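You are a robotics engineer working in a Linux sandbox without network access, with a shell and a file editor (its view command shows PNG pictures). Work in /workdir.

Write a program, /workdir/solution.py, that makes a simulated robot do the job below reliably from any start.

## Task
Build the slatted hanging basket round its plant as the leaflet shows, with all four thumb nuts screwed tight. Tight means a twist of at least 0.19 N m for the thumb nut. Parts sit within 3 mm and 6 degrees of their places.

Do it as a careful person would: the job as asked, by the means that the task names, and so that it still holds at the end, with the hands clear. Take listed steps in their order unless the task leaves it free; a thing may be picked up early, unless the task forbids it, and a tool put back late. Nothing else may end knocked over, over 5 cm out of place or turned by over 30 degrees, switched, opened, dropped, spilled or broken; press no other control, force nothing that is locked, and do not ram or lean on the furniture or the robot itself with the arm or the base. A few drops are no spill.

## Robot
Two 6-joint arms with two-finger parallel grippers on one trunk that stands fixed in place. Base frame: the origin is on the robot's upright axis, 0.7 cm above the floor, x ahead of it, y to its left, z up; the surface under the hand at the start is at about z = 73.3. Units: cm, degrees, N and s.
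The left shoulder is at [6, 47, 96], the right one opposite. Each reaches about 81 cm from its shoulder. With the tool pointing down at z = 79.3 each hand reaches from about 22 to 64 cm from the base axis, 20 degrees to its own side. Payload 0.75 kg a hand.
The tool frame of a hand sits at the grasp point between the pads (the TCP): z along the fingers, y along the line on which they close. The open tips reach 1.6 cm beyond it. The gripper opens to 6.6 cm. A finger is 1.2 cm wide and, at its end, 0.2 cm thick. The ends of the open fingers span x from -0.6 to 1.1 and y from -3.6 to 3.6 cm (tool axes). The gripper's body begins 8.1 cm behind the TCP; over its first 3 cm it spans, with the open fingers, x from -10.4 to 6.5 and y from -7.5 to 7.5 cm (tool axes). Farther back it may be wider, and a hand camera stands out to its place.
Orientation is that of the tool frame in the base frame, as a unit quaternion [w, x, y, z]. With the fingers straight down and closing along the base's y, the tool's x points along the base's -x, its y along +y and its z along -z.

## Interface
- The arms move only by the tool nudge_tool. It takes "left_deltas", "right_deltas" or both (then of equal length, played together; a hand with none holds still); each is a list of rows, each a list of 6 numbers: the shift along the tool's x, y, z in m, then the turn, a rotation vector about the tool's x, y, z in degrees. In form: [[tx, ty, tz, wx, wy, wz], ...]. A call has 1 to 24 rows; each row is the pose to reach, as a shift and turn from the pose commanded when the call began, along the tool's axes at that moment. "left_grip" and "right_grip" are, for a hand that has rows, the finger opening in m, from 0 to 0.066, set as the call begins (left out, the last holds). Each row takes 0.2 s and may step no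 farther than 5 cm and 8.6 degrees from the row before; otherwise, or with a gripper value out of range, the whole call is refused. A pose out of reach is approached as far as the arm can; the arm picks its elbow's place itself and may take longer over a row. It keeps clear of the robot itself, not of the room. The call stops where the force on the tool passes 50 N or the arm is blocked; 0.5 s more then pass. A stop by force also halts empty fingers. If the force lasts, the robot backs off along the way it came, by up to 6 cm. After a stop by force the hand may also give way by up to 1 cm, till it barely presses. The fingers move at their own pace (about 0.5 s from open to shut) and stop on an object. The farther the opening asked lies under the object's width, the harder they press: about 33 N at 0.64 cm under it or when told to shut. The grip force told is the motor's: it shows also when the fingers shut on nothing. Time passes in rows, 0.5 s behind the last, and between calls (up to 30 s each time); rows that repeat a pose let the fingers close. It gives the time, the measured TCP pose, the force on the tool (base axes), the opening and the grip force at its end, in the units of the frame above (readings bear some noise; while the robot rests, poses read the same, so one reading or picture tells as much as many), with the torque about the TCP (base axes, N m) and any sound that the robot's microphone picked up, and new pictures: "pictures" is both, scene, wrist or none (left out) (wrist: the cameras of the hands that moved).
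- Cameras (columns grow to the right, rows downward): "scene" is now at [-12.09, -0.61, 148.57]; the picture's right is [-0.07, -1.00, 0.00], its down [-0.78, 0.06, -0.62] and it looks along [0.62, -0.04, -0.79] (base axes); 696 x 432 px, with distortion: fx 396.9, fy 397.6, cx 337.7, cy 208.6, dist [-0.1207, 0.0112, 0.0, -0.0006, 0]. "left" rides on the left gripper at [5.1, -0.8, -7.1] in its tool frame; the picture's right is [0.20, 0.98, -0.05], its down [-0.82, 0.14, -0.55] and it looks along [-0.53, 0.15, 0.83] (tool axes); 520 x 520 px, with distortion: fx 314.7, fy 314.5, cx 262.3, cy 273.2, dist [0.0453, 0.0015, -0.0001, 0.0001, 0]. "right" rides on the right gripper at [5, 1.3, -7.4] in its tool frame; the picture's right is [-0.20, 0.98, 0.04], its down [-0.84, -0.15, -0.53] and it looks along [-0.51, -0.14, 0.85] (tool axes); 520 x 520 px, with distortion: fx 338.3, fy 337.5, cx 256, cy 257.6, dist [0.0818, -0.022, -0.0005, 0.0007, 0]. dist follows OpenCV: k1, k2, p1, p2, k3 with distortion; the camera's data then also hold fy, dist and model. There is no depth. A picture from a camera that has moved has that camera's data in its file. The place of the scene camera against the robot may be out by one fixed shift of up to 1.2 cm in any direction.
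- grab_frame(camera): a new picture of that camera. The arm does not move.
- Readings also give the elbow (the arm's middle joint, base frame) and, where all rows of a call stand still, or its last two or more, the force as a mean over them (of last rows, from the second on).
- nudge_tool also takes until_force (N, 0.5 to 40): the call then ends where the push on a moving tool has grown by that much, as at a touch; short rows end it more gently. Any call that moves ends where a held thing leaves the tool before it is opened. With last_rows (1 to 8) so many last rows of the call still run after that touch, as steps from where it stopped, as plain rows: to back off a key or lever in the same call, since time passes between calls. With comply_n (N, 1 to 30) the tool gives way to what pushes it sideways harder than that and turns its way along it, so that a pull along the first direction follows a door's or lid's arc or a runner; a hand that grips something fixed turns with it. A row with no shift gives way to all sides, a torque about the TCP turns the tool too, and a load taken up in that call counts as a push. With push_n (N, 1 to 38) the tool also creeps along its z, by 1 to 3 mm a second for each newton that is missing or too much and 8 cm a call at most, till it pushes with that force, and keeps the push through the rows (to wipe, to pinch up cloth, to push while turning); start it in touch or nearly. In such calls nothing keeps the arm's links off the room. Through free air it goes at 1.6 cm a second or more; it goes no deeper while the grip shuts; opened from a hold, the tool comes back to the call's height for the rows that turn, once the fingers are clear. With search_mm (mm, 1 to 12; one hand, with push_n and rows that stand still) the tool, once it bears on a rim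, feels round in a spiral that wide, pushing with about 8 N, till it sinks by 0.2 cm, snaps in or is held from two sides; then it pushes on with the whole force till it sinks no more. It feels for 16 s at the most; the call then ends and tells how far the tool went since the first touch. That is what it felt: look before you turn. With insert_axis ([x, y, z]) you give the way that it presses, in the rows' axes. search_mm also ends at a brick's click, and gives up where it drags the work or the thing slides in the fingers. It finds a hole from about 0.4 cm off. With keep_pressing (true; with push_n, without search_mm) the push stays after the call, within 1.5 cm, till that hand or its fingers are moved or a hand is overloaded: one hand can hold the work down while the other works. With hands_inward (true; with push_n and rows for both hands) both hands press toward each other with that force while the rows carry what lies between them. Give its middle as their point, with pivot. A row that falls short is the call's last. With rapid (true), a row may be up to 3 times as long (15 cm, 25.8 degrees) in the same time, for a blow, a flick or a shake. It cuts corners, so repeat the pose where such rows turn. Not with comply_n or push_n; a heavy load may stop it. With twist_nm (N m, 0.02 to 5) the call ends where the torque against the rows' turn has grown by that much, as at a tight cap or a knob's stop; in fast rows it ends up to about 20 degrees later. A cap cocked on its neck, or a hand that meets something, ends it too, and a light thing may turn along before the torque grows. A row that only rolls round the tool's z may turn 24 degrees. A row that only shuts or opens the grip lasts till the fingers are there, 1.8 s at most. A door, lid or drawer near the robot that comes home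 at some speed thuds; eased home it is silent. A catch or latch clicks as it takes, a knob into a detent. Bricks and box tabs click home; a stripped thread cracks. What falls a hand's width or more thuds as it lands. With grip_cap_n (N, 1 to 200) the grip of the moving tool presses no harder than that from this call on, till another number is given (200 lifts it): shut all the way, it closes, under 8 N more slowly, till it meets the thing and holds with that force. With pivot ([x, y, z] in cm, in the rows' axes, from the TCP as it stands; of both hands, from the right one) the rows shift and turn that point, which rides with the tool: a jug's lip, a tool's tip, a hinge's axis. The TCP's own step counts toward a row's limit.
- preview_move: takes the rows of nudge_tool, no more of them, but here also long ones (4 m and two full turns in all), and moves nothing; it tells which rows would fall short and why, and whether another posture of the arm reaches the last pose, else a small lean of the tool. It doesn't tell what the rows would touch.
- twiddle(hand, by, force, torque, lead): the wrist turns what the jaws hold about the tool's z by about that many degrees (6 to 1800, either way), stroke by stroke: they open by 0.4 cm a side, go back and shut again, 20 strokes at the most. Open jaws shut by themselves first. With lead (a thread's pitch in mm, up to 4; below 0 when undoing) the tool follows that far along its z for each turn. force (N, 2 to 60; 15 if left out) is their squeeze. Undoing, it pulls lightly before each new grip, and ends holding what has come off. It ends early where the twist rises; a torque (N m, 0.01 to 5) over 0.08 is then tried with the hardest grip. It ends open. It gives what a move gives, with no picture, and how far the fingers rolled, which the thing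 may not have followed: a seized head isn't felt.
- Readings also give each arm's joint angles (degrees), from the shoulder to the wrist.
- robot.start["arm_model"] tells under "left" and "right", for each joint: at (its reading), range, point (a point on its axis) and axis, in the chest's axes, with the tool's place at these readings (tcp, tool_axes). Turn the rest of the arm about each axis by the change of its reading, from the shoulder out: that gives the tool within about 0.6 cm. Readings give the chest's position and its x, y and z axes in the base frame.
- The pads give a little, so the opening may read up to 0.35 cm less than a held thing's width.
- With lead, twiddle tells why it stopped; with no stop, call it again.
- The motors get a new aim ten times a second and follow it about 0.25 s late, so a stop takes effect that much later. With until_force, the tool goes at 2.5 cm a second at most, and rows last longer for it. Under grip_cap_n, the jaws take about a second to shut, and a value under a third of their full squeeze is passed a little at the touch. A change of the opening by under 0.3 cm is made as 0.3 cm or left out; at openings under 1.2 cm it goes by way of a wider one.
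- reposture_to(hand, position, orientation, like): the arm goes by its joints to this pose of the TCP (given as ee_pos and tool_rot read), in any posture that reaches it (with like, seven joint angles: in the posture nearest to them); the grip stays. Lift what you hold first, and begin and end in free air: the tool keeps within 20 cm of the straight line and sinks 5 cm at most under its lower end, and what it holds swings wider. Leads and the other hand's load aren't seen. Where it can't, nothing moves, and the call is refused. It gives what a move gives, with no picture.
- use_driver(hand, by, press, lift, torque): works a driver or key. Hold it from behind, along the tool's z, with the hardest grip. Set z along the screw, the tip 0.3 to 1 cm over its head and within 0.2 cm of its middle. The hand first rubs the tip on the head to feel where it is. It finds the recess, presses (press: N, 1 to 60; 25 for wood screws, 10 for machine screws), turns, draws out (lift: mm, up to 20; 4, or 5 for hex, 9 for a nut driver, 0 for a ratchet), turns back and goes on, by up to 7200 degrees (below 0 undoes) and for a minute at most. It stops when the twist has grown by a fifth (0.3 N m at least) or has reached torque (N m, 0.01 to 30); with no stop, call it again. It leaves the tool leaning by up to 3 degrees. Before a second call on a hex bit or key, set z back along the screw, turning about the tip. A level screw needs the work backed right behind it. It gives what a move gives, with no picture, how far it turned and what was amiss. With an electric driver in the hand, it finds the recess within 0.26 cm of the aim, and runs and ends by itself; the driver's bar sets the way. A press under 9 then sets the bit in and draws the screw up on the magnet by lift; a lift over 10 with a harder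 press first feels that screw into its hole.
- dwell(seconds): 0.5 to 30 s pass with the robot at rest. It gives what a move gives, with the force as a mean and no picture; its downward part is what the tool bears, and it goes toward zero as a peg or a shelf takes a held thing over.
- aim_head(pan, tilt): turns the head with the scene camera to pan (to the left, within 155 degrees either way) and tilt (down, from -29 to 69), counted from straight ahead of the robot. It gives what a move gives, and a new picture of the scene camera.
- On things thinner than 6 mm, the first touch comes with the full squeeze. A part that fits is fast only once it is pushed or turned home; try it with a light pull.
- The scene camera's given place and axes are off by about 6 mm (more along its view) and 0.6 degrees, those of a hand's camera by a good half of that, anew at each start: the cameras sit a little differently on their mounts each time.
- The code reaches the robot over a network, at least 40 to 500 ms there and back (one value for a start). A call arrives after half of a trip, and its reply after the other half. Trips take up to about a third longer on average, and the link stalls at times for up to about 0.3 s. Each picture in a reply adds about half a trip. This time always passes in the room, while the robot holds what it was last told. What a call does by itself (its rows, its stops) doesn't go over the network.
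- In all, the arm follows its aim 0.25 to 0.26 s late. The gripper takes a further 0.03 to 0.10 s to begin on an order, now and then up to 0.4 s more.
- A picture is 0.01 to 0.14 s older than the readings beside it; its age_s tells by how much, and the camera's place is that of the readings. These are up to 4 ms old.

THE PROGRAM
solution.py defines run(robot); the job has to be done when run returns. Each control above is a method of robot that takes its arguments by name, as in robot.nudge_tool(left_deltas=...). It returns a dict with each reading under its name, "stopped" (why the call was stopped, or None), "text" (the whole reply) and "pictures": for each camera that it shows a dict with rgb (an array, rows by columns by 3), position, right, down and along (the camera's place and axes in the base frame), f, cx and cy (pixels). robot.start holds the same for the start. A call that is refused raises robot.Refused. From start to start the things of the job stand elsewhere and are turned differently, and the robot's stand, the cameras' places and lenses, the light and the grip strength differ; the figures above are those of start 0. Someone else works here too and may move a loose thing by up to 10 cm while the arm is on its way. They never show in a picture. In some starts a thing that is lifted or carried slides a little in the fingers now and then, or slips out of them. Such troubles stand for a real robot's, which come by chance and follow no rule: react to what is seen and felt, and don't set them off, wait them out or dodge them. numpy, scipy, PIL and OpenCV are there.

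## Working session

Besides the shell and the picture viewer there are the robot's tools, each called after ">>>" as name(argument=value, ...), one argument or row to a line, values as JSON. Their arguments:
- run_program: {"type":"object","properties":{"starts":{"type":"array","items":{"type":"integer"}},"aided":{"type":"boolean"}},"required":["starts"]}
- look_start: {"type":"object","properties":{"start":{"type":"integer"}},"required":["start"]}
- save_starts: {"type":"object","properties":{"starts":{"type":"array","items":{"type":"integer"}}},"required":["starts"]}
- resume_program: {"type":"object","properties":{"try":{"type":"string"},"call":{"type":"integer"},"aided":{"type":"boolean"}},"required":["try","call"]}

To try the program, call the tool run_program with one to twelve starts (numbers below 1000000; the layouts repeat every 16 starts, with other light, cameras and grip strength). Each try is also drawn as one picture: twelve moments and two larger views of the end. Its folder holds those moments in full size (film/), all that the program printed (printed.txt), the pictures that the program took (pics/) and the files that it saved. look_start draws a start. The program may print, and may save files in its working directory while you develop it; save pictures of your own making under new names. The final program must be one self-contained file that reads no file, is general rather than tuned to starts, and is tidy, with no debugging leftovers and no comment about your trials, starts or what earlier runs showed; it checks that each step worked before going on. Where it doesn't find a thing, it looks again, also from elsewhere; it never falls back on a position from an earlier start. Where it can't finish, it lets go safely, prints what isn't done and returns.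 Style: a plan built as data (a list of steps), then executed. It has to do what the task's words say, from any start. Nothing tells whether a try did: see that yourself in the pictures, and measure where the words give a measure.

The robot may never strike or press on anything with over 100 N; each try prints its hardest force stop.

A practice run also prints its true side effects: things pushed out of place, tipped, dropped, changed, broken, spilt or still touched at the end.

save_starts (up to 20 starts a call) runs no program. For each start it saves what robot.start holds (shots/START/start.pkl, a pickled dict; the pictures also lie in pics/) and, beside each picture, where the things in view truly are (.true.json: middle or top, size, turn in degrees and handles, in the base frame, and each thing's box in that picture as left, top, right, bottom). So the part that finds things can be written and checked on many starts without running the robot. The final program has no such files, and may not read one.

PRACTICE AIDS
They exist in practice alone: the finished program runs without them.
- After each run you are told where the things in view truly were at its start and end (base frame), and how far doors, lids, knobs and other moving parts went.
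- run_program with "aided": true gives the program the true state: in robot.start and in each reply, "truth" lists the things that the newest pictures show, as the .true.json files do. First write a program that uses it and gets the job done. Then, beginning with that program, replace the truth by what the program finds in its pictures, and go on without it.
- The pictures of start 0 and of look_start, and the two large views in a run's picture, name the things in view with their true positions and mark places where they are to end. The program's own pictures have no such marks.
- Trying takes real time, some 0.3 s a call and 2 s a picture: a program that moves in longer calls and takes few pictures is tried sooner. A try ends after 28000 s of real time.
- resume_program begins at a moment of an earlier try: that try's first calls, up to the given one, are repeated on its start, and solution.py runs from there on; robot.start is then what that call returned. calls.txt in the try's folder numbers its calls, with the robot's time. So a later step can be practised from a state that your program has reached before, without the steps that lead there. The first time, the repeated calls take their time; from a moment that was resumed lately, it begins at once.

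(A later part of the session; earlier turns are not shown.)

```bash
cd /workdir && cat src/85_build.py src/90_job.py
```

```text
# ---------------------------------------------------------------- building

# Twists in N m: the sign that a nut has come down, the least that counts as tight (0.19 and a margin), the aim.
SEATED, TIGHT, SNUG = 0.13, 0.26, 0.31
# Sideways shifts and turns with which one try after another is aimed at a hole.
TRIES = [(0, 0, 0), (0, 0, 0), (0.1, 0, 0), (-0.1, 0, 0), (0, 0.07, 0.6), (0, -0.07, -0.6), (0, 0.1, 0), (0, -0.1, 0)]


class Builder(Hand):
    """The hand that builds parts into the basket."""

    def measure_floor(self):
        """Measure from several sides how the floor stands."""
        floor = self.bench.floor
        facing = heading(floor.pose.p - self.arm.shoulder)
        turns = [rot_z(facing + yaw) @ FINGERS_DOWN for yaw in (0, -50, 50)]
        views = []
        if not any(part.built for part in self.bench.parts):
            self.inspect(floor, turns.pop(0))
            views.append(floor.view)
        views += [self.view_basket(turn) for turn in turns]
        measured, share = self.bench.fit_basket(views, (0.3, 0.3, 0.2, 0.7, 0.7, 1.2, 0))
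        dev.basket(self.bench, floor.pose, measured, share, views)  # DEV
        if share < 0.55:
            raise Setback("the basket's floor isn't where it was")
        self.bench.move_basket(measured.pose)
        self.bench.site, self.bench.measured = measured.pose, True

    def view_basket(self, turn):
        return self.travel(self.viewpoint(self.bench.floor.at(UP * ROD_TOP), turn, 11), grip=WIDE_OPEN, look=True)

    def measure_basket(self, views, pivot=None):
        """Find where the basket has slid to since it was last measured, or how far it has turned about a pivot."""
        bench, floor, site = self.bench, self.bench.floor, self.bench.site
        top = Pose(UP * ROD_TOP * floor.scale)
        middle = [*floor.pose(top.p)[:2], site(top.p)[2]]
        last = Pose(middle, rot_z(floor.pose.yaw - site.yaw) @ site.R) @ top.inverse
        guesses = [(last, 0.25), (last, 0.7)]
        if pivot is not None:
            guesses += [(Pose(pivot, rot_z(-turn)) @ last.shifted(-pivot), 0.5) for turn in range(6, 100, 6)]
        measured, share = replace(floor, pose=last), 0.0
        for count, (guess, drift) in enumerate(guesses):
            if count < 2 or share < 0.62:
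                bench.move_basket(guess)
                fit = bench.fit_basket(views, spread_about(top, (drift, drift, 0.1, 0.3, 0.3, 5 * drift)))
                if fit[1] > share + 0.05:
                    measured, share = fit
        bench.move_basket(measured.pose if share >= 0.5 else last)
        dev.basket(bench, last, measured, share, views)  # DEV
        if share < 0.5:
            raise Setback("the basket isn't where it was")

    def over(self, seat, height):
        """The tool's pose that has the held part so high above its seat."""
        return self.bench.floor.pose @ seat.raised(height) @ self.hold.inverse

    def line_up(self, seat, height):
        """Bring the held part above its seat, measuring both on the way."""
        tool, floor = self.over(seat, height), self.bench.floor
        aside = np.sign(tool.inverse(floor.pose.p)[1]) * 2.5
        views = [self.travel(self.viewpoint(floor.at(UP * ROD_TOP), tool.R, 11, aside), look=True),
                 self.travel(tool, look=True)]
        self.measure_hold(views)
        self.measure_basket(views)

    def set_plant(self, seat, drop):
        """Stand the pot in its ring."""
        arm, ring = self.arm, (RING_TOP - SIZE["floor"][2]) * self.part.scale
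        self.measure_hold([self.part.view])
        self.travel(self.over(seat, 13))
        for x, y, _ in TRIES:
            view = arm.slide(self.over(seat, ring + 1.2), step=1.5, hold=2, look=True)
            self.measure_hold([view])
            aimed = seat.shifted([2 * x, 2 * y, 0])
            arm.slide(self.over(aimed, ring + 0.4), step=0.5, hold=1)
            arm.settle(self.over(aimed, ring + 0.4), 0.06, [self.hold.p], slack=0.25, tries=6)
            if self.lower(self.over(aimed, 0), 0.6) < 0.6:
                self.commit(seat)
                self.release()
                return self.back_off()
        raise Setback("the pot doesn't go into its ring")

    def thread(self, seat, drop):
        """Slide a slat or a strap down over its two rods."""
        arm, top = self.arm, ROD_TOP * self.part.scale - seat.p[2]
        self.measure_hold([self.part.view])
        for x, y, yaw in TRIES:
            self.line_up(seat, top + 2.2)
            ahead = -np.sign(self.hold.R[0, 0])
            if self._enter(seat @ Pose([x, y * ahead, 0], rot_z(yaw)), top):
                self.commit(seat)
                arm.slide(self.over(seat, min(drop + 0.15, top - 0.9)), step=0.8, hold=1, learn=False)
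                dev.log("down", drop, self.arm.pose.p - self.over(seat, drop + 0.15).p, self.arm.force)  # DEV
                self.release()
                clear = self.bench.floor.at(UP * ROD_TOP)[2] + 3
                return arm.slide(arm.pose.raised(max(2.5, clear - arm.pose.p[2])), step=1.5)
            arm.slide(arm.pose.raised(2.5), step=0.8, learn=False)
        raise Setback(f"{NAMES[self.part.kind]} doesn't go over its rods")

    def _enter(self, seat, top):
        """Lower the held part onto the rods' ends. Tells whether both went into its holes."""
        arm, before = self.arm, self.hold
        holes = self.hold(np.array([[-ROD, 0, 0], [ROD, 0, 0]]) * self.part.scale)
        arm.slide(self.over(seat, top + 0.45), step=0.6, hold=1)
        arm.settle(self.over(seat, top + 0.35), 0.045, holes)
        dev.log("settled", (arm.pose(holes) - self.over(seat, top + 0.35)(holes)).ravel())  # DEV
        for depth in (0.3, 0.9):
            tool = self.over(seat, top - depth)
            view = arm.slide(tool, step=0.35, hold=1, learn=False, look=depth > 0.5)
            dev.log("depth", depth, (arm.pose(holes) - tool(holes)).ravel(), arm.force)  # DEV
            if arm.pose.p[2] - tool.p[2] + arm.force[2] / 40 > 0.55:
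                return False
        self.measure_hold([view])
        return abs(to_rotvec(before.R.T @ self.hold.R)[1]) < 2.8

    def commit(self, seat):
        """From here on the held part belongs to the basket, and is not to be carried off again."""
        self.part.pose, self.part.built = self.bench.floor.pose @ seat, True
        self.part = None

    def check_seat(self, part):
        """See that a part sits in its seat, if need be from several sides."""
        middle, views, turn = part.pose(UP * part.size[2] / 2), [], self.arm.pose.R
        for yaw in (0, -45, 45):
            views.append(self.travel(self.viewpoint(middle, turn, 16), grip=WIDE_OPEN, look=True))
            self.measure_basket(views)
            edges = self.bench.edges_in_sight(part, model_edges(part.kind), views)
            measured, share = fit_edges(part, views, (0.06, 0.06, 0.4, 0.5, 2, 0.4, 0), edges)
            dev.fit("seat", part, measured, share, views[-1])  # DEV
            if share > 0.55 and np.abs(measured.skin() - part.skin())[:, 2].max() < 0.55:
                return
            turn = rot_z(heading(middle - self.arm.shoulder) + yaw) @ FINGERS_DOWN
        raise Setback(f"{NAMES[part.kind]} doesn't sit in its seat")

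    def turning_range(self, tool):
        """The widest run of the last joint's angles in which the hand stays clear of the plant and the leaflet."""
        room = Room(self.bench, [part for part in self.bench.parts if part.kind == "plant"])
        motors = self.arm.reach(Pose(tool.p, self.along_rods(tool.p)))
        angles = np.arange(-160, 161, 8)
        runs = ndimage.label([room.around(self.arm, np.r_[motors[:5], angle], 3.5) > 0.2 for angle in angles])[0]
        if np.bincount(runs, runs > 0).max() < 8:
            raise Setback("there is no room to turn a nut")
        return angles[runs == np.bincount(runs, runs > 0).argmax()][[0, -1]]

    def along_rods(self, place, angle=0.0):
        """The turn of a tool at this place that points down the rods, with its last joint at this angle."""
        floor = self.bench.floor.pose
        turn = floor.R @ rot_z(heading(place - self.arm.shoulder) - floor.yaw) @ FINGERS_DOWN
        return turn @ rot_z(angle - self.arm.reach(Pose(place, turn))[5])

    def start_nut(self, seat, top):
        """Set the held nut on its rod and give it its first turn."""
        arm, floor, tool = self.arm, self.bench.floor, self.over(seat, 0)
        self.measure_hold([self.part.view])
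        first, last = self.turning_range(tool)
        seat = seat @ Pose(R=rot_z(-heading(tool.R.T @ self.along_rods(tool.p, max(first, -135))[:, 0])))
        for x, y, _ in TRIES:
            self.line_up(seat, top + 2.2)
            aimed = seat.shifted([x, y, 0])
            arm.slide(self.over(aimed, top + 0.45), step=0.6, hold=1)
            arm.settle(self.over(aimed, top + 0.35), 0.045, [self.hold.p])
            arm.slide(self.over(aimed, top - 0.7), step=0.3, hold=1, learn=False)
            dev.log("pressed", arm.pose.p - self.over(seat, top).p, arm.force, first, last)  # DEV
            if floor.pose.inverse(arm.pose(self.hold.p))[2] < seat.p[2] + top - 0.28:
                self.commit(seat)
                arm.press(-4 * UP)
                arm.roll(last)
                arm.press(np.zeros(3))
                return arm.rest(2, grip=self.grasp.width + 1)
            arm.slide(arm.pose.raised(2.5), step=0.8, learn=False)
        raise Setback("a nut doesn't go onto its rod")

    def tighten(self, nut):
        """Turn a nut that is on its rod, stroke by stroke, until the wrist feels it tight. Returns the twist."""
        arm, opening, grip = self.arm, nut.size[1] + 1, UP * (HUB_TOP + 0.25 + FINGERTIP)
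        first, last = self.turning_range(nut.pose @ Pose(grip))
        if norm(arm.pose.p - nut.pose(grip)) > 1.5:
            turn = self.along_rods(nut.pose(grip), (first + last) / 2)
            self.measure_basket([self.view_basket(turn),
                                 self.travel(Pose(nut.pose(grip + 3 * UP), turn), grip=opening, look=True)])
            arm.settle(Pose(nut.pose(grip + 2 * UP), turn), 0.1, tries=4)
            arm.slide(Pose(nut.pose(grip), turn), step=0.6, hold=1)
        twist, weight = 0.0, 16.0
        for _ in range(int(5500 / (last - first))):
            height = self.measure_nut(nut, arm.rest(2, grip=opening, look=True))
            if twist >= TIGHT:
                break
            arm.settle(Pose(nut.pose(grip), self.along_rods(nut.pose(grip), arm.motors[5])), 0.12, tries=4)
            arm.roll(first)
            arm.rest(2, grip=0)
            twist, weight = self.stroke(last, twist, weight)
        arm.rest(2, grip=opening)
        arm.slide(arm.pose.raised(3.5), step=1.0)
        dev.log("TIGHT", twist, height)  # DEV
        if twist < TIGHT or height > 0.5:
            raise Setback("a nut doesn't come tight on its strap")
        return twist

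    def stroke(self, last, twist, weight):
        """Turn the gripped nut on until it is snug or the wrist at its end.

        Meanwhile the hand weighs on the basket, down and a little inward, so that it doesn't turn along.
        Returns the twist that was reached and the weight for the next stroke.
        """
        arm, floor, twists, slow = self.arm, self.bench.floor, [0.0], int(twist > SEATED)
        before, inward = arm.pose.p, unit((floor.pose.p - arm.pose.p) * [1, 1, 0])
        arm.press((0.06 * inward - UP) * weight)
        while arm.aim[5] < last and slow < 9 and np.mean(twists[-2:]) < SNUG:
            if slow == 1:
                arm.press((0.16 * inward - UP) * weight * 1.35)
            arm.roll(min(last, arm.aim[5] + (10 if slow else 40)))
            if arm.pose.p[2] < before[2] - 0.5:
                weight *= 0.7
                break
            twists.append(arm.twist)
            slow = slow + 1 if max(twists[-2:]) > SEATED else 0
        dev.log("stroke", np.array(twists[1:]), arm.force, arm.pose.p - before)  # DEV
        arm.press(np.zeros(3))
        self.bench.move_basket(floor.pose.shifted((arm.pose.p - before) * [1, 1, 0]))
        return np.convolve(twists, [0.5, 0.5]).max(), min(weight * 1.25, 24) if slow == 9 else weight

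    def measure_nut(self, nut, view):
        """Measure the basket, and how high a nut on its rod still stands above its seat."""
        self.measure_basket([view], nut.pose.p)
        measured, share = fit_edges(nut, [view], (0.03, 0.03, 0.4, 0, 0, 0, 0))
        dev.fit("nut", nut, measured, share, view)  # DEV
        if share < 0.4:
            raise Setback("a nut isn't on its rod")
        return measured.pose.p[2] - nut.pose.p[2]



# ---------------------------------------------------------------- the job

class Job:
    """The robot at its table. Each step of the plan is one of these methods."""

    def __init__(self, robot):
        self.robot = robot
        self.arms = {side: Arm(robot, side) for side in ("left", "right")}
        self.bench = self.planner = self.busy = None
        self.hands, self.surveys = {}, 0

    def hand(self, arm):
        """The hand of this arm, once the other one is out of its way."""
        if self.busy is not arm:
            self.park()
        self.busy = arm
        return self.hands[arm]

    def park(self):
        if self.busy:
            self.hands[self.busy].travel(self.busy.above(*SURVEY_VIEWS[-1]))
        self.busy = None

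    def look_round(self, places):
        """Pictures of the table from both hands, from slightly other places each time."""
        shift = np.array([7, -2, 1, 12, 0, 0]) * np.sin(2 * self.surveys)
        self.surveys += 1
        return [arm.swing(arm.above(*(place + shift)), hold=2, grip=WIDE_OPEN, look=True)
                for arm in self.arms.values() for place in places]

    def survey(self):
        for arm in self.arms.values():
            arm.slide(arm.pose.raised(max(0.0, SURVEY_VIEWS[0][2] - arm.pose.p[2])))
            arm.anchor()
            arm.swing(arm.above(*SURVEY_VIEWS[-1]))
        views = self.look_round(SURVEY_VIEWS)
        height = calibrate(self.arms, views)
        for arm in self.arms.values():
            arm.balance = balance_of([view for view in views if view.arm is arm], height)
        bench = Bench(views, height)
        bench.take_stock(views)
        self.bench, self.planner = bench, Planner(bench, list(self.arms.values()))
        self.hands = {arm: Builder(arm, self.planner) for arm in self.arms.values()}
        dev.bench(bench, views)  # DEV

    def recover(self):
        """After a setback: empty the hand, and see anew where everything is."""
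        self.let_go()
        if self.bench:
            self.bench.take_stock(self.look_round(SURVEY_VIEWS[::2]))
            dev.bench(self.bench, None)  # DEV
            if self.bench.measured:
                self.make_room()

    def move(self, part, wanted=()):
        """Lay a part upright where the builder can take it with a wanted grasp. Tells whether there was a way."""
        for _ in range(7):
            move = self.planner.next_move(part, wanted)
            if not move:
                break
            arm, grasp, spot = move
            dev.log("MOVE", arm.side, part.kind, part.tilt, part.pose.p, "to", spot.p, spot.yaw, spot.R[2, 2], grasp.cost)  # DEV
            if self.hand(arm).take(part, grasp):
                self.hand(arm).put_down(spot)
                if not part.tilt:
                    return True
        return False

    def make_room(self):
        for part in self.planner.in_the_way():
            self.move(part)

    def set_floor(self):
        bench, planner = self.bench, self.planner
        bench.site, grasp = planner.choose_site()
        dev.log("SITE", planner.builder.side, bench.floor.pose.p, bench.site.p, bench.site.yaw - bench.floor.pose.yaw)  # DEV
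        self.make_room()
        if grasp:
            self.hand(planner.builder).take(bench.floor, planner.floor_grasp(bench.site, bench.loose()) or grasp)
            self.hand(planner.builder).put_down(bench.site)
        self.hand(planner.builder).measure_floor()
        self.make_room()

    def builder(self):
        """The builder's hand, once the floor is known to stand where it can work on it."""
        if not self.bench.measured:
            if any(part.built for part in self.bench.parts):
                self.hand(self.planner.builder).measure_floor()
            else:
                self.set_floor()
        return self.hand(self.planner.builder)

    def fetch(self, kind, seat):
        """Bring a part of this kind into the builder's hand. Returns its pose in the seat and where to let go."""
        bench, planner = self.bench, self.planner
        for _ in range(6):
            parts = sorted(bench.loose(kind), key=lambda part: planner.builder.reach_to(part.pose.p))
            if not parts:
                raise Setback(f"{NAMES[kind]} is missing")
            fittings = planner.fittings(bench.floor, kind, seat, planner.room(parts[0] if kind == "plant" else None))
            ways = [(cost + fittings[grasp][0], part, grasp)
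                    for part in parts if not part.tilt for cost, grasp in planner.takes(planner.builder, part, fittings)]
            if ways:
                cost, part, grasp = min(ways, key=lambda way: way[0])
                _, pose, drop = fittings[grasp]
                dev.log("TAKE", kind, part.pose.p, cost, grasp.cost, "drop", drop)  # DEV
                if self.builder().take(part, grasp):
                    return bench.floor.pose.inverse @ pose, drop
            elif not fittings or not any(self.move(part, list(fittings)) for part in parts):
                break
        raise Setback(f"no hand can bring {NAMES[kind]} to its seat")

    def build_in(self, kind, seat):
        hand = self.builder()
        if not self.bench.built_at(kind, seat):
            put_in = {"plant": hand.set_plant, "nut": hand.start_nut}.get(kind, hand.thread)
            put_in(*self.fetch(kind, seat))
        if kind != "nut":
            hand.check_seat(self.bench.built_at(kind, seat))

    def tighten(self, seat):
        twist = self.builder().tighten(self.bench.built_at("nut", seat))
        print(f"A nut is tight at {twist:.2f} N m.")

    def let_go(self):
        """Empty the hand and take it away from the work."""
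        if self.busy:
            self.hands[self.busy].give_up()
            self.park()

    def attempt(self, action, arguments):
        """Carry out a step, recovering after each setback. Returns what kept it from being done, if anything did."""
        trouble = None
        for _ in range(ATTEMPTS):
            try:
                if trouble:
                    self.recover()
                action(self, *arguments)
                return None
            except Exception as error:
                trouble = error
                print(f"Setback: {error}.")
                dev.trouble(error)  # DEV
        return trouble


ATTEMPTS = 5
LAYERS = ("brown", "brown", "white", "white", "brown", "brown", "strap")
NUT_SEATS = [seat_of("nut", len(LAYERS), corner) for corner in range(4)]

PLAN = [("look over the table", Job.survey, ()),
        ("stand the floor within reach", Job.set_floor, ()),
        ("stand the plant in its ring", Job.build_in, ("plant", seat_of("plant", 0, 0))),
        ("fetch what the basket would put out of reach", Job.make_room, ()),
        *[(f"thread {NAMES[kind]} of layer {layer + 1} on the rods", Job.build_in, (kind, seat_of(kind, layer, side)))
          for layer, kind in enumerate(LAYERS) for side in (-1, 1)],
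        *[step for number, seat in enumerate(NUT_SEATS, 1)
          for step in ((f"start nut {number} on its rod", Job.build_in, ("nut", seat)),
                       (f"screw nut {number} tight", Job.tighten, (seat,)))],
        ("take the hands away", Job.let_go, ())]


def run(robot):
    robot = dev.begin(robot)  # DEV
    job = Job(robot)
    for done, (title, action, arguments) in enumerate(PLAN):
        job, skip = dev.step(job, done, title)  # DEV
        if skip: continue  # DEV
        trouble = job.attempt(action, arguments)
        if trouble:
            job.attempt(Job.let_go, ())
            print(f"Could not {title}: {trouble}.")
            print("Not done: " + "; ".join(step[0] for step in PLAN[done:]) + ".")
            return
    print("The basket is built round its plant, with all four nuts tight.")
```

```bash
cd /workdir && cat devlog.py lj.py rp.py mont.py ed.py
```

```text
import numpy as np, cv2, os, time
np.set_printoptions(precision=2,suppress=True,linewidth=220)
robot=None;T0=time.time();ON=True
def n(): return robot.n if robot else 0
def log(*a):
    if ON: print(f'[{n()}]',*[round(float(x),2) if isinstance(x,(float,np.floating)) else x for x in a])
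def draw(v,part=None,pts=(),m=None):
    from core import model_edges
    im=v.rgb[...,::-1].copy()
    if part is not None:
        m=model_edges(part.kind) if m is None else m;X=part.at(m[:,0]);f=np.einsum('nkj,nj->nk',m[:,2:]@part.pose.R.T,v.pose.p-X)>0;k=np.where(f.all(1),(m[:,2]*m[:,3]).sum(1)<.9,f.any(1))
        for p in v.project(X[k]):
            x,y=np.round(p).astype(int)
            if 0<=x<519 and 0<=y<519: im[y:y+2,x:x+1]=(255,255,0) if v.clear[y,x] else (0,0,255)
    for p in pts: cv2.drawMarker(im,tuple(np.round(v.project(p)).astype(int).clip(-999,999).tolist()),(0,0,255),0,9,1)
    return im
def save(tag,im):
    if robot: os.makedirs('d',exist_ok=True);cv2.imwrite(f'd/{n():04d}_{tag}.jpg',im)
def fit(tag,old,new,share,view):
    from core import to_rotvec
    d=old.pose.inverse@new.pose;log(tag,old.kind,'share',share,d.p,to_rotvec(d.R),*(['z',new.pose.p[2]] if tag=='look' else []));save(tag,draw(view,new))
def basket(B,old,new,share,views):
    from core import to_rotvec,UP,ROD_TOP,Pose,model_edges
    t=Pose(UP*ROD_TOP*new.scale);d=(old@t).inverse@new.pose@t;log('basket',share,d.p,to_rotvec(d.R))
    ims=[draw(v,new,m=m) for v,m in zip(views[-2:],B.edges_in_sight(new,np.vstack([model_edges('floor'),model_edges('rods')]),views[-2:]))]
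    for k,im in enumerate(ims): save(f'basket{k}',im)
    return ims
def bench(B,v):
    from t5 import plot
    log('bench',B.height,B.floor.scale,''.join(p.kind[0] for p in B.parts));v and save('bench',plot(B,v))
RESUME=None;LAST=99;LOG=None
def log(*a):
    if ON: print(f'[{n()}]',*[round(float(x),2) if isinstance(x,(float,np.floating)) else x for x in a],file=LOG)
def begin(r):
    global robot,LOG
    from dev import Rec
    robot=Rec(r);LOG=open('log.txt','w',buffering=1)
    if RESUME: robot.start=__import__('pickle').load(open('/workdir/shots/0/start.pkl','rb'))
    return robot
def step(job,k,title):
    import pickle
    global RESUME
    if RESUME:
        first,old=pickle.load(open(f'/workdir/runs/{RESUME[0]}/ck{RESUME[1]}.pkl','rb'))
        if k<first: return job,True
        job=old;robot.n=RESUME[1];job.robot=robot;RESUME=None;job.bench.__dict__.setdefault('measured',True)
        for a in job.arms.values(): a.robot=robot;a.read(robot.last)
    if k>=LAST: return job,True
    log('=== STEP',k,title,'t',robot.last['clock'],'real',round(time.time()-T0))
    if k: pickle.dump((k,job),open(f'ck{robot.n}.pkl','wb'))
    return job,False
def trouble(e):
    import traceback
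    log('!!! SETBACK',repr(e))
    if type(e).__name__!='Setback': traceback.print_exc(file=LOG)

def margin(part,up,fallen):
    if fallen[1]>max(up[1]-.06,.6): log('margin',part.kind,part.pose.p[:2],up[1],fallen[1],fallen[0].tilt)
"""load a run's job checkpoint and its views"""
from cv import *; from mont import mont
def job(run,ck=None):
    cks=sorted(int(f.split('/ck')[-1][:-4]) for f in glob.glob(f'/workdir/runs/{run}/ck*.pkl'))
    ck=max(c for c in cks if ck is None or c<=ck)
    return pickle.load(open(f'/workdir/runs/{run}/ck{ck}.pkl','rb'))[1]
_L={}
def calls(run):
    if run not in _L: _L[run]=dev.load('/workdir/runs/'+run)
    return _L[run]
def view(run,J,n,first=0):
    o=calls(run)[n-first][2];c=list(o['pictures'])[0];a=J.arms[c];a.read(o);return View(dev.withrgb(o)['pictures'][c],a)
"""replay a run from a checkpoint: rp.go(run, ck, stop) -> job"""
from lj import *
import core,devlog
def go(run,ck,stop=None,steps=1):
    k,J=pickle.load(open(f'/workdir/runs/{run}/ck{ck}.pkl','rb'))
    R=dev.Replay('/workdir/runs/'+run,stop);R.n=ck;J.robot=R
    for a in J.arms.values(): a.robot=R
    try:
        for title,action,args in core.PLAN[k:k+steps]: action(J,*args)
    except (dev.End,core.Setback) as e: print('END',repr(e),R.n)
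    return J
import sys,cv2,numpy as np,os
def mont(files,out,cols=3,rot=False,scale=1):
    ims=[]
    for f in files:
        im=cv2.imread(f) if isinstance(f,str) else f
        if rot: im=im[::-1,::-1].copy()
        if scale!=1: im=cv2.resize(im,None,fx=scale,fy=scale,interpolation=cv2.INTER_AREA if scale<1 else cv2.INTER_CUBIC)
        if isinstance(f,str): cv2.putText(im,os.path.basename(f)[:-4],(3,14),0,.5,(0,0,255),1)
        ims.append(im)
    h=max(i.shape[0] for i in ims);w=max(i.shape[1] for i in ims)
    ims=[np.pad(i,((0,h-i.shape[0]),(0,w-i.shape[1]),(0,0))) for i in ims]
    while len(ims)%cols: ims.append(0*ims[0])
    cv2.imwrite(out,np.vstack([np.hstack(ims[i:i+cols]) for i in range(0,len(ims),cols)]))
if __name__=='__main__':
    mont(sys.argv[4:],'/workdir/tmp/m.jpg',int(sys.argv[1]),sys.argv[2]=='r',float(sys.argv[3]))
def rep(f,a,b,n=1):
    p='/workdir/src/'+[x for x in __import__('os').listdir('/workdir/src') if x.startswith(str(f).zfill(2))][0];s=open(p).read()
    assert a in s,(f,a);open(p,'w').write(s.replace(a,b) if n==0 else s.replace(a,b,n))
def between(f,a,b,new):
    p='/workdir/src/'+[x for x in __import__('os').listdir('/workdir/src') if x.startswith(str(f).zfill(2))][0];s=open(p).read()
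    i=s.index(a);j=s.index(b,i) if b else len(s);open(p,'w').write(s[:i]+new+s[j:])
```

```bash
cd /workdir && cp -r src src_030 && ls runs/030_start99 && grep -n "STEP\|SETBACK" runs/030_start99/log.txt | head -30; awk '/STEP 6 /,/SETBACK/' runs/030_start99/log.txt | cut -c1-170 | head -70
```

```text
calls.txt
ck108.pkl
ck127.pkl
ck172.pkl
ck37.pkl
ck42.pkl
ck69.pkl
d
film
film.png
log.txt
pics
printed.txt
rec.pkl
solution.py
1:[0] === STEP 0 look over the table t 0.0 real 0
3:[37] === STEP 1 stand the floor within reach t 89.3 real 166
7:[42] === STEP 2 stand the plant in its ring t 127.0 real 186
19:[69] === STEP 3 fetch what the basket would put out of reach t 173.4 real 222
20:[69] === STEP 4 thread a brown slat of layer 1 on the rods t 173.4 real 223
41:[108] === STEP 5 thread a brown slat of layer 1 on the rods t 242.2 real 281
57:[127] === STEP 6 thread a brown slat of layer 2 on the rods t 278.5 real 311
81:[172] === STEP 7 thread a brown slat of layer 2 on the rods t 351.9 real 366
109:[217] !!! SETBACK Setback("a brown slat doesn't sit in its seat")
118:[238] !!! SETBACK Setback("a brown slat doesn't sit in its seat")
127:[259] !!! SETBACK Setback("a brown slat doesn't sit in its seat")
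136:[280] !!! SETBACK Setback("a brown slat doesn't sit in its seat")
146:[301] !!! SETBACK Setback("a brown slat doesn't sit in its seat")
[127] === STEP 6 thread a brown slat of layer 2 on the rods t 278.5 real 311
[127] MOVE right brown 0 [ 36.01 -45.14  73.33] to [ 50.4  -47.2   73.25] -165.0 1.0 0.0
[129] look brown share 0.82 [ 0.    0.03 -0.04] [ 0.12 -0.04  0.01] z 73.29
[130] look brown share 0.77 [-0.01 -0.01 -0.03] [ 0.04 -0.04  0.1 ] z 73.26
[133] at grasp [ 0.15 -0.01  0.  ] [-1.9 -0.7  1.8]
[134] gap 1.6 1.72
[138] lower 0.0 [0.03 0.1  0.09] [0.  0.2 0.6]
[139] lower -0.25 [ 0.12 -0.   -0.14] [-0.5  0.6  6.8]
[140] lower -0.5 [ 0.16 -0.   -0.17] [-2.   0.1  9.6]
[142] TAKE brown [ 50.7  -47.16  73.25] 3.98 0.0 drop 1.4
[143] look brown share 0.87 [ 0.04 -0.03 -0.  ] [ 0.13 -0.04 -0.1 ] z 73.24
[144] look brown share 0.82 [-0.03  0.    0.01] [ 0.01 -0.18 -0.04] z 73.25
[150] at grasp [0.02 0.07 0.05] [-1.   0.6 -0.3]
[151] gap 1.6 1.72
[152] hold brown share 0.9 [ 0.    0.02 -0.04] [ 0.07 -0.53 -0.6 ]
[155] hold brown share 0.9 [ 0.01  0.01 -0.01] [ 0.29 -0.15 -0.08]
[155] basket 0.82 [0.04 0.08 0.03] [-0.11  0.15  0.18]
[166] settled [-0.06  0.04  0.01 -0.06 -0.03  0.07]
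[167] depth 0.3 [ 0.1  -0.    0.09  0.1  -0.01  0.07] [0.8 0.6 1.7]
[168] depth 0.9 [ 0.05  0.    0.02  0.05 -0.   -0.  ] [0.9 0.2 1.5]
[168] hold brown share 0.85 [ 0.    0.   -0.02] [ 0.04 -0.18  0.07]
[169] down 1.4 [ 0.06 -0.01 -0.05] [0.3 0.9 0.6]
[172] basket 0.76 [ 0.01 -0.01  0.08] [-0.16  0.2   0.01]
[172] seat brown share 0.95 [ 0.   -0.01 -0.02] [-0.01 -0.34  0.17]
[172] === STEP 7 thread a brown slat of layer 2 on the rods t 351.9 real 366
[172] MOVE right brown 0 [ 35.49 -57.84  73.41] to [ 48.6  -56.2   73.25] -150.0 1.0 0.0
[174] look brown share 0.78 [-0.09  0.04 -0.07] [ 0.04  0.01 -0.2 ] z 73.34
[175] look brown share 0.76 [-0.02 -0.01 -0.12] [ 0.07 -0.02  0.13] z 73.22
[177] at grasp [-0.03 -0.13  0.03] [-2.   0.9  2.7]
[178] gap 1.6 1.72
[182] lower 0.0 [-0.05 -0.07 -0.12] [-0.1  0.1  1.5]
[183] lower -0.25 [ 0.02 -0.06 -0.16] [-5.3  0.3  6.1]
[184] lower -0.5 [ 0.06 -0.07 -0.16] [-6.3  0.8  9.1]
[186] TAKE brown [ 48.64 -56.29  73.25] 1.99 0.27 drop 0.7
[188] look brown share 0.9 [ 0.2  -0.04  0.08] [-0.12 -0.21 -0.61] z 73.33
[189] look brown share 0.84 [ 0.07  0.   -0.04] [-0.02 -0.13 -0.02] z 73.29
[191] at grasp [-0.01 -0.05  0.04] [4.2 0.3 0. ]
[192] gap 1.6 1.72
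[193] hold brown share 0.82 [-0.04  0.06  0.01] [0.39 0.31 0.47]
[197] hold brown share 0.88 [-0.06 -0.01  0.06] [ 0.04 -0.01 -0.26]
[197] basket 0.67 [-0.04  0.06 -0.05] [-0.27  0.12 -0.59]
[208] settled [-0.03  0.06 -0.   -0.03 -0.03 -0.08]
[209] depth 0.3 [0.02 0.04 0.04 0.02 0.02 0.01] [-1.   0.1  1.2]
[210] depth 0.9 [ 0.02  0.02 -0.02  0.02  0.02  0.03] [0.9 1.1 1.4]
[210] hold brown share 0.85 [ 0.01 -0.02 -0.03] [-0.06  0.3  -0.15]
[211] down 0.7 [ 0.   -0.05  1.09] [-7.9 -2.9 18.6]
[214] basket 0.67 [-0.12 -0.09  0.01] [-0.09  0.18  0.52]
[214] seat brown share 0.38 [ 0.   -0.12  0.29] [ 0.05  0.93 -0.17]
[216] basket 0.6 [ 0.02 -0.01 -0.02] [ 0.03  0.17 -0.08]
[216] seat brown share 0.35 [-0.03  0.03  0.1 ] [-0.07  1.11 -0.42]
[217] basket 0.59 [ 0.03  0.   -0.05] [0.11 0.26 0.03]
[217] seat brown share 0.31 [ 0.06 -0.08 -0.02] [ 0.09  1.15 -0.27]
[217] !!! SETBACK Setback("a brown slat doesn't sit in its seat")
```

```bash
cd /workdir && grep -n "STEP\|SETBACK" runs/030_start110/log.txt | head -30; awk '/STEP 7 /,/SETBACK/' runs/030_start110/log.txt | cut -c1-170 | head -50
```

```text
1:[0] === STEP 0 look over the table t 0.0 real 0
3:[37] === STEP 1 stand the floor within reach t 93.3 real 159
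16:[62] === STEP 2 stand the plant in its ring t 167.9 real 205
28:[84] === STEP 3 fetch what the basket would put out of reach t 209.0 real 237
29:[84] === STEP 4 thread a brown slat of layer 1 on the rods t 209.0 real 237
45:[106] === STEP 5 thread a brown slat of layer 1 on the rods t 259.5 real 277
61:[125] === STEP 6 thread a brown slat of layer 2 on the rods t 304.5 real 312
77:[147] === STEP 7 thread a brown slat of layer 2 on the rods t 355.8 real 351
97:[178] !!! SETBACK Setback("a brown slat doesn't sit in its seat")
106:[199] !!! SETBACK Setback("a brown slat doesn't sit in its seat")
116:[220] !!! SETBACK Setback("a brown slat doesn't sit in its seat")
125:[241] !!! SETBACK Setback("a brown slat doesn't sit in its seat")
134:[262] !!! SETBACK Setback("a brown slat doesn't sit in its seat")
[147] === STEP 7 thread a brown slat of layer 2 on the rods t 355.8 real 351
[147] TAKE brown [41.19 -1.84 74.62] 2.1 0.27 drop 0.7
[149] look brown share 0.91 [-0.05  0.03  0.01] [ 0.13 -0.03  0.03] z 74.63
[150] look brown share 0.86 [ 0.01 -0.    0.03] [ 0.02 -0.08  0.04] z 74.66
[152] at grasp [0.05 0.06 0.04] [-2.5 -4.1  0.1]
[153] gap 1.66 1.77
[154] hold brown share 0.89 [ 0.03  0.02 -0.03] [-0.21 -0.47 -0.71]
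[158] hold brown share 0.9 [ 0.02  0.03 -0.04] [ 0.06 -0.49 -0.19]
[158] basket 0.85 [-0.02  0.06 -0.  ] [-0.08 -0.03 -0.19]
[169] settled [ 0.02 -0.13  0.05  0.02 -0.11  0.25]
[170] depth 0.3 [ 0.02 -0.05  0.06  0.02 -0.04  0.11] [-8.8 -0.1  2.3]
[171] depth 0.9 [-0.08  0.02 -0.21 -0.08  0.03 -0.33] [-6.1 -0.7  0.3]
[171] hold brown share 0.85 [ 0.01  0.   -0.02] [-0.02 -0.22  0.06]
[172] down 0.7 [ 0.11 -0.05  0.1 ] [-2.6  0.7  4.5]
[175] basket 0.79 [-0.07  0.07  0.01] [-0.13 -0.08  0.84]
[175] seat brown share 0.58 [-0.02 -0.01  0.81] [ 0.07  0.73 -0.19]
[177] basket 0.72 [ 0.01 -0.    0.02] [-0.16  0.05  0.03]
[177] seat brown share 0.72 [ 0.02 -0.03  1.17] [ 0.04  2.61 -0.16]
[178] basket 0.69 [-0.02 -0.    0.03] [-0.14  0.03  0.01]
[178] seat brown share 0.87 [-0.03 -0.03  1.33] [ 0.04  4.15 -0.08]
[178] !!! SETBACK Setback("a brown slat doesn't sit in its seat")
```

```bash
cd /workdir && ls runs/030_start99/d | sed -n '/^019/,/^0218/p' | tr '\n' ' '; d=runs/030_start99/d; python mont.py 3 n 1 $d/0197_basket1.jpg $d/0210_hold.jpg $d/0214_seat.jpg $d/0216_seat.jpg $d/0217_seat.jpg runs/030_start110/d/0178_seat.jpg
```

```text
0193_hold.jpg 0197_basket0.jpg 0197_basket1.jpg 0197_hold.jpg 0210_hold.jpg 0214_basket0.jpg 0214_seat.jpg 0216_basket0.jpg 0216_basket1.jpg 0216_seat.jpg 0217_basket0.jpg 0217_basket1.jpg 0217_seat.jpg 0236_basket0.jpg 0236_seat.jpg 0237_basket0.jpg 0237_basket1.jpg 0237_seat.jpg 0238_basket0.jpg 0238_basket1.jpg 0238_seat.jpg 0257_basket0.jpg 0257_seat.jpg 0258_basket0.jpg 0258_basket1.jpg 0258_seat.jpg 0259_basket0.jpg 0259_basket1.jpg 0259_seat.jpg 0278_basket0.jpg 0278_seat.jpg 0279_basket0.jpg 0279_basket1.jpg 0279_seat.jpg 0280_basket0.jpg 0280_basket1.jpg 0280_seat.jpg 0299_basket0.jpg 0299_seat.jpg 0300_basket0.jpg 0300_basket1.jpg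 0300_seat.jpg 0301_basket0.jpg 0301_basket1.jpg 0301_seat.jpg 
```

View /workdir/tmp/m.jpg

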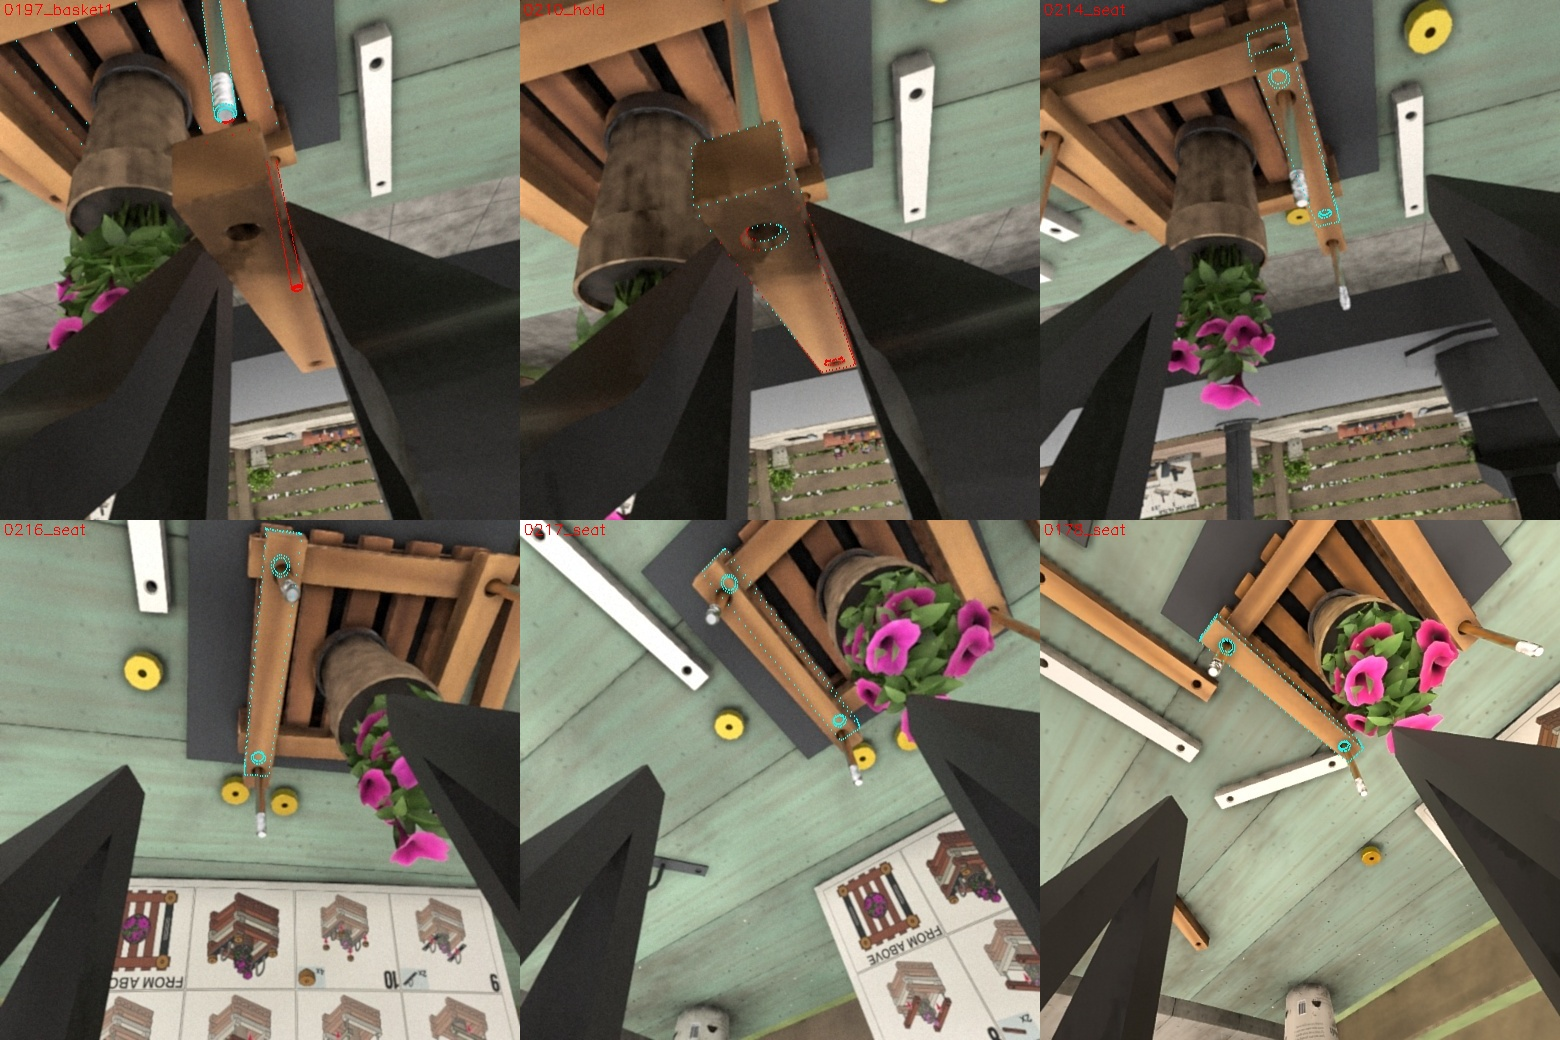

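```bash
cd /workdir && grep -h " down " runs/023_*/log.txt runs/030_*/log.txt | python -c "
import sys,re,numpy as np
R=[[float(x) for x in re.findall(r'-?\d+\.?\d*',l.split('down')[1])] for l in sys.stdin]
R=np.array(R);print(len(R));
for d in np.unique(R[:,0]):
    r=R[R[:,0]==d];print(d,len(r),np.percentile(r[:,3],[0,10,50,90,100]).round(2),np.percentile(r[:,6],[0,10,50,90,100]).round(1))
print(R[(R[:,3]>0.3)|(R[:,6]>7)])
"; grep -h " seat " runs/023_*/log.txt runs/030_*/log.txt | grep -v plant | python -c "
import sys,re,numpy as np
R=[[float(x) for x in re.findall(r'-?\d+\.?\d*',l.split('share')[1])] for l in sys.stdin]
R=np.array(R);print(len(R));print(np.percentile(R,[0,2,10,50,90,95,100],axis=0).round(2))"
```

```text
316
0.0 44 [-0.18 -0.09  0.03  0.22  0.79] [-2.2 -0.3  1.6  5.6 18. ]
0.7 230 [-0.32 -0.11  0.01  0.12  1.09] [-0.2  1.1  1.8  2.7 18.6]
1.4 21 [-0.19 -0.11 -0.03  0.1   0.19] [0.2 0.8 1.8 2.7 3.2]
2.1 8 [-0.37 -0.17 -0.06  0.04  0.04] [-0.9  0.6  1.8  2.   2.4]
2.8 8 [-0.09 -0.08  0.04  0.11  0.15] [1.1 1.5 1.9 3.1 4.7]
3.5 5 [-0.46 -0.4  -0.06  0.07  0.11] [-1.3 -0.9  1.9  2.6  2.6]
[[ 0.    0.36 -0.09  0.79 -1.5  -1.1  18.  ]
 [ 0.    0.1  -0.14  0.25  1.7  -0.7  11.3 ]
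 [ 0.7   0.   -0.05  1.09 -7.9  -2.9  18.6 ]]
345
[[ 0.31 -0.05 -0.13 -0.6  -0.68 -1.78 -0.46]
 [ 0.36 -0.04 -0.1  -0.13 -0.45 -1.41 -0.32]
 [ 0.79 -0.02 -0.04 -0.04 -0.2  -0.39 -0.19]
 [ 0.9   0.    0.    0.02 -0.03  0.05  0.02]
 [ 0.95  0.02  0.04  0.14  0.13  0.67  0.24]
 [ 0.96  0.03  0.05  0.28  0.17  1.13  0.29]
 [ 0.98  0.07  0.13  1.33  0.75  4.35  0.52]]
```

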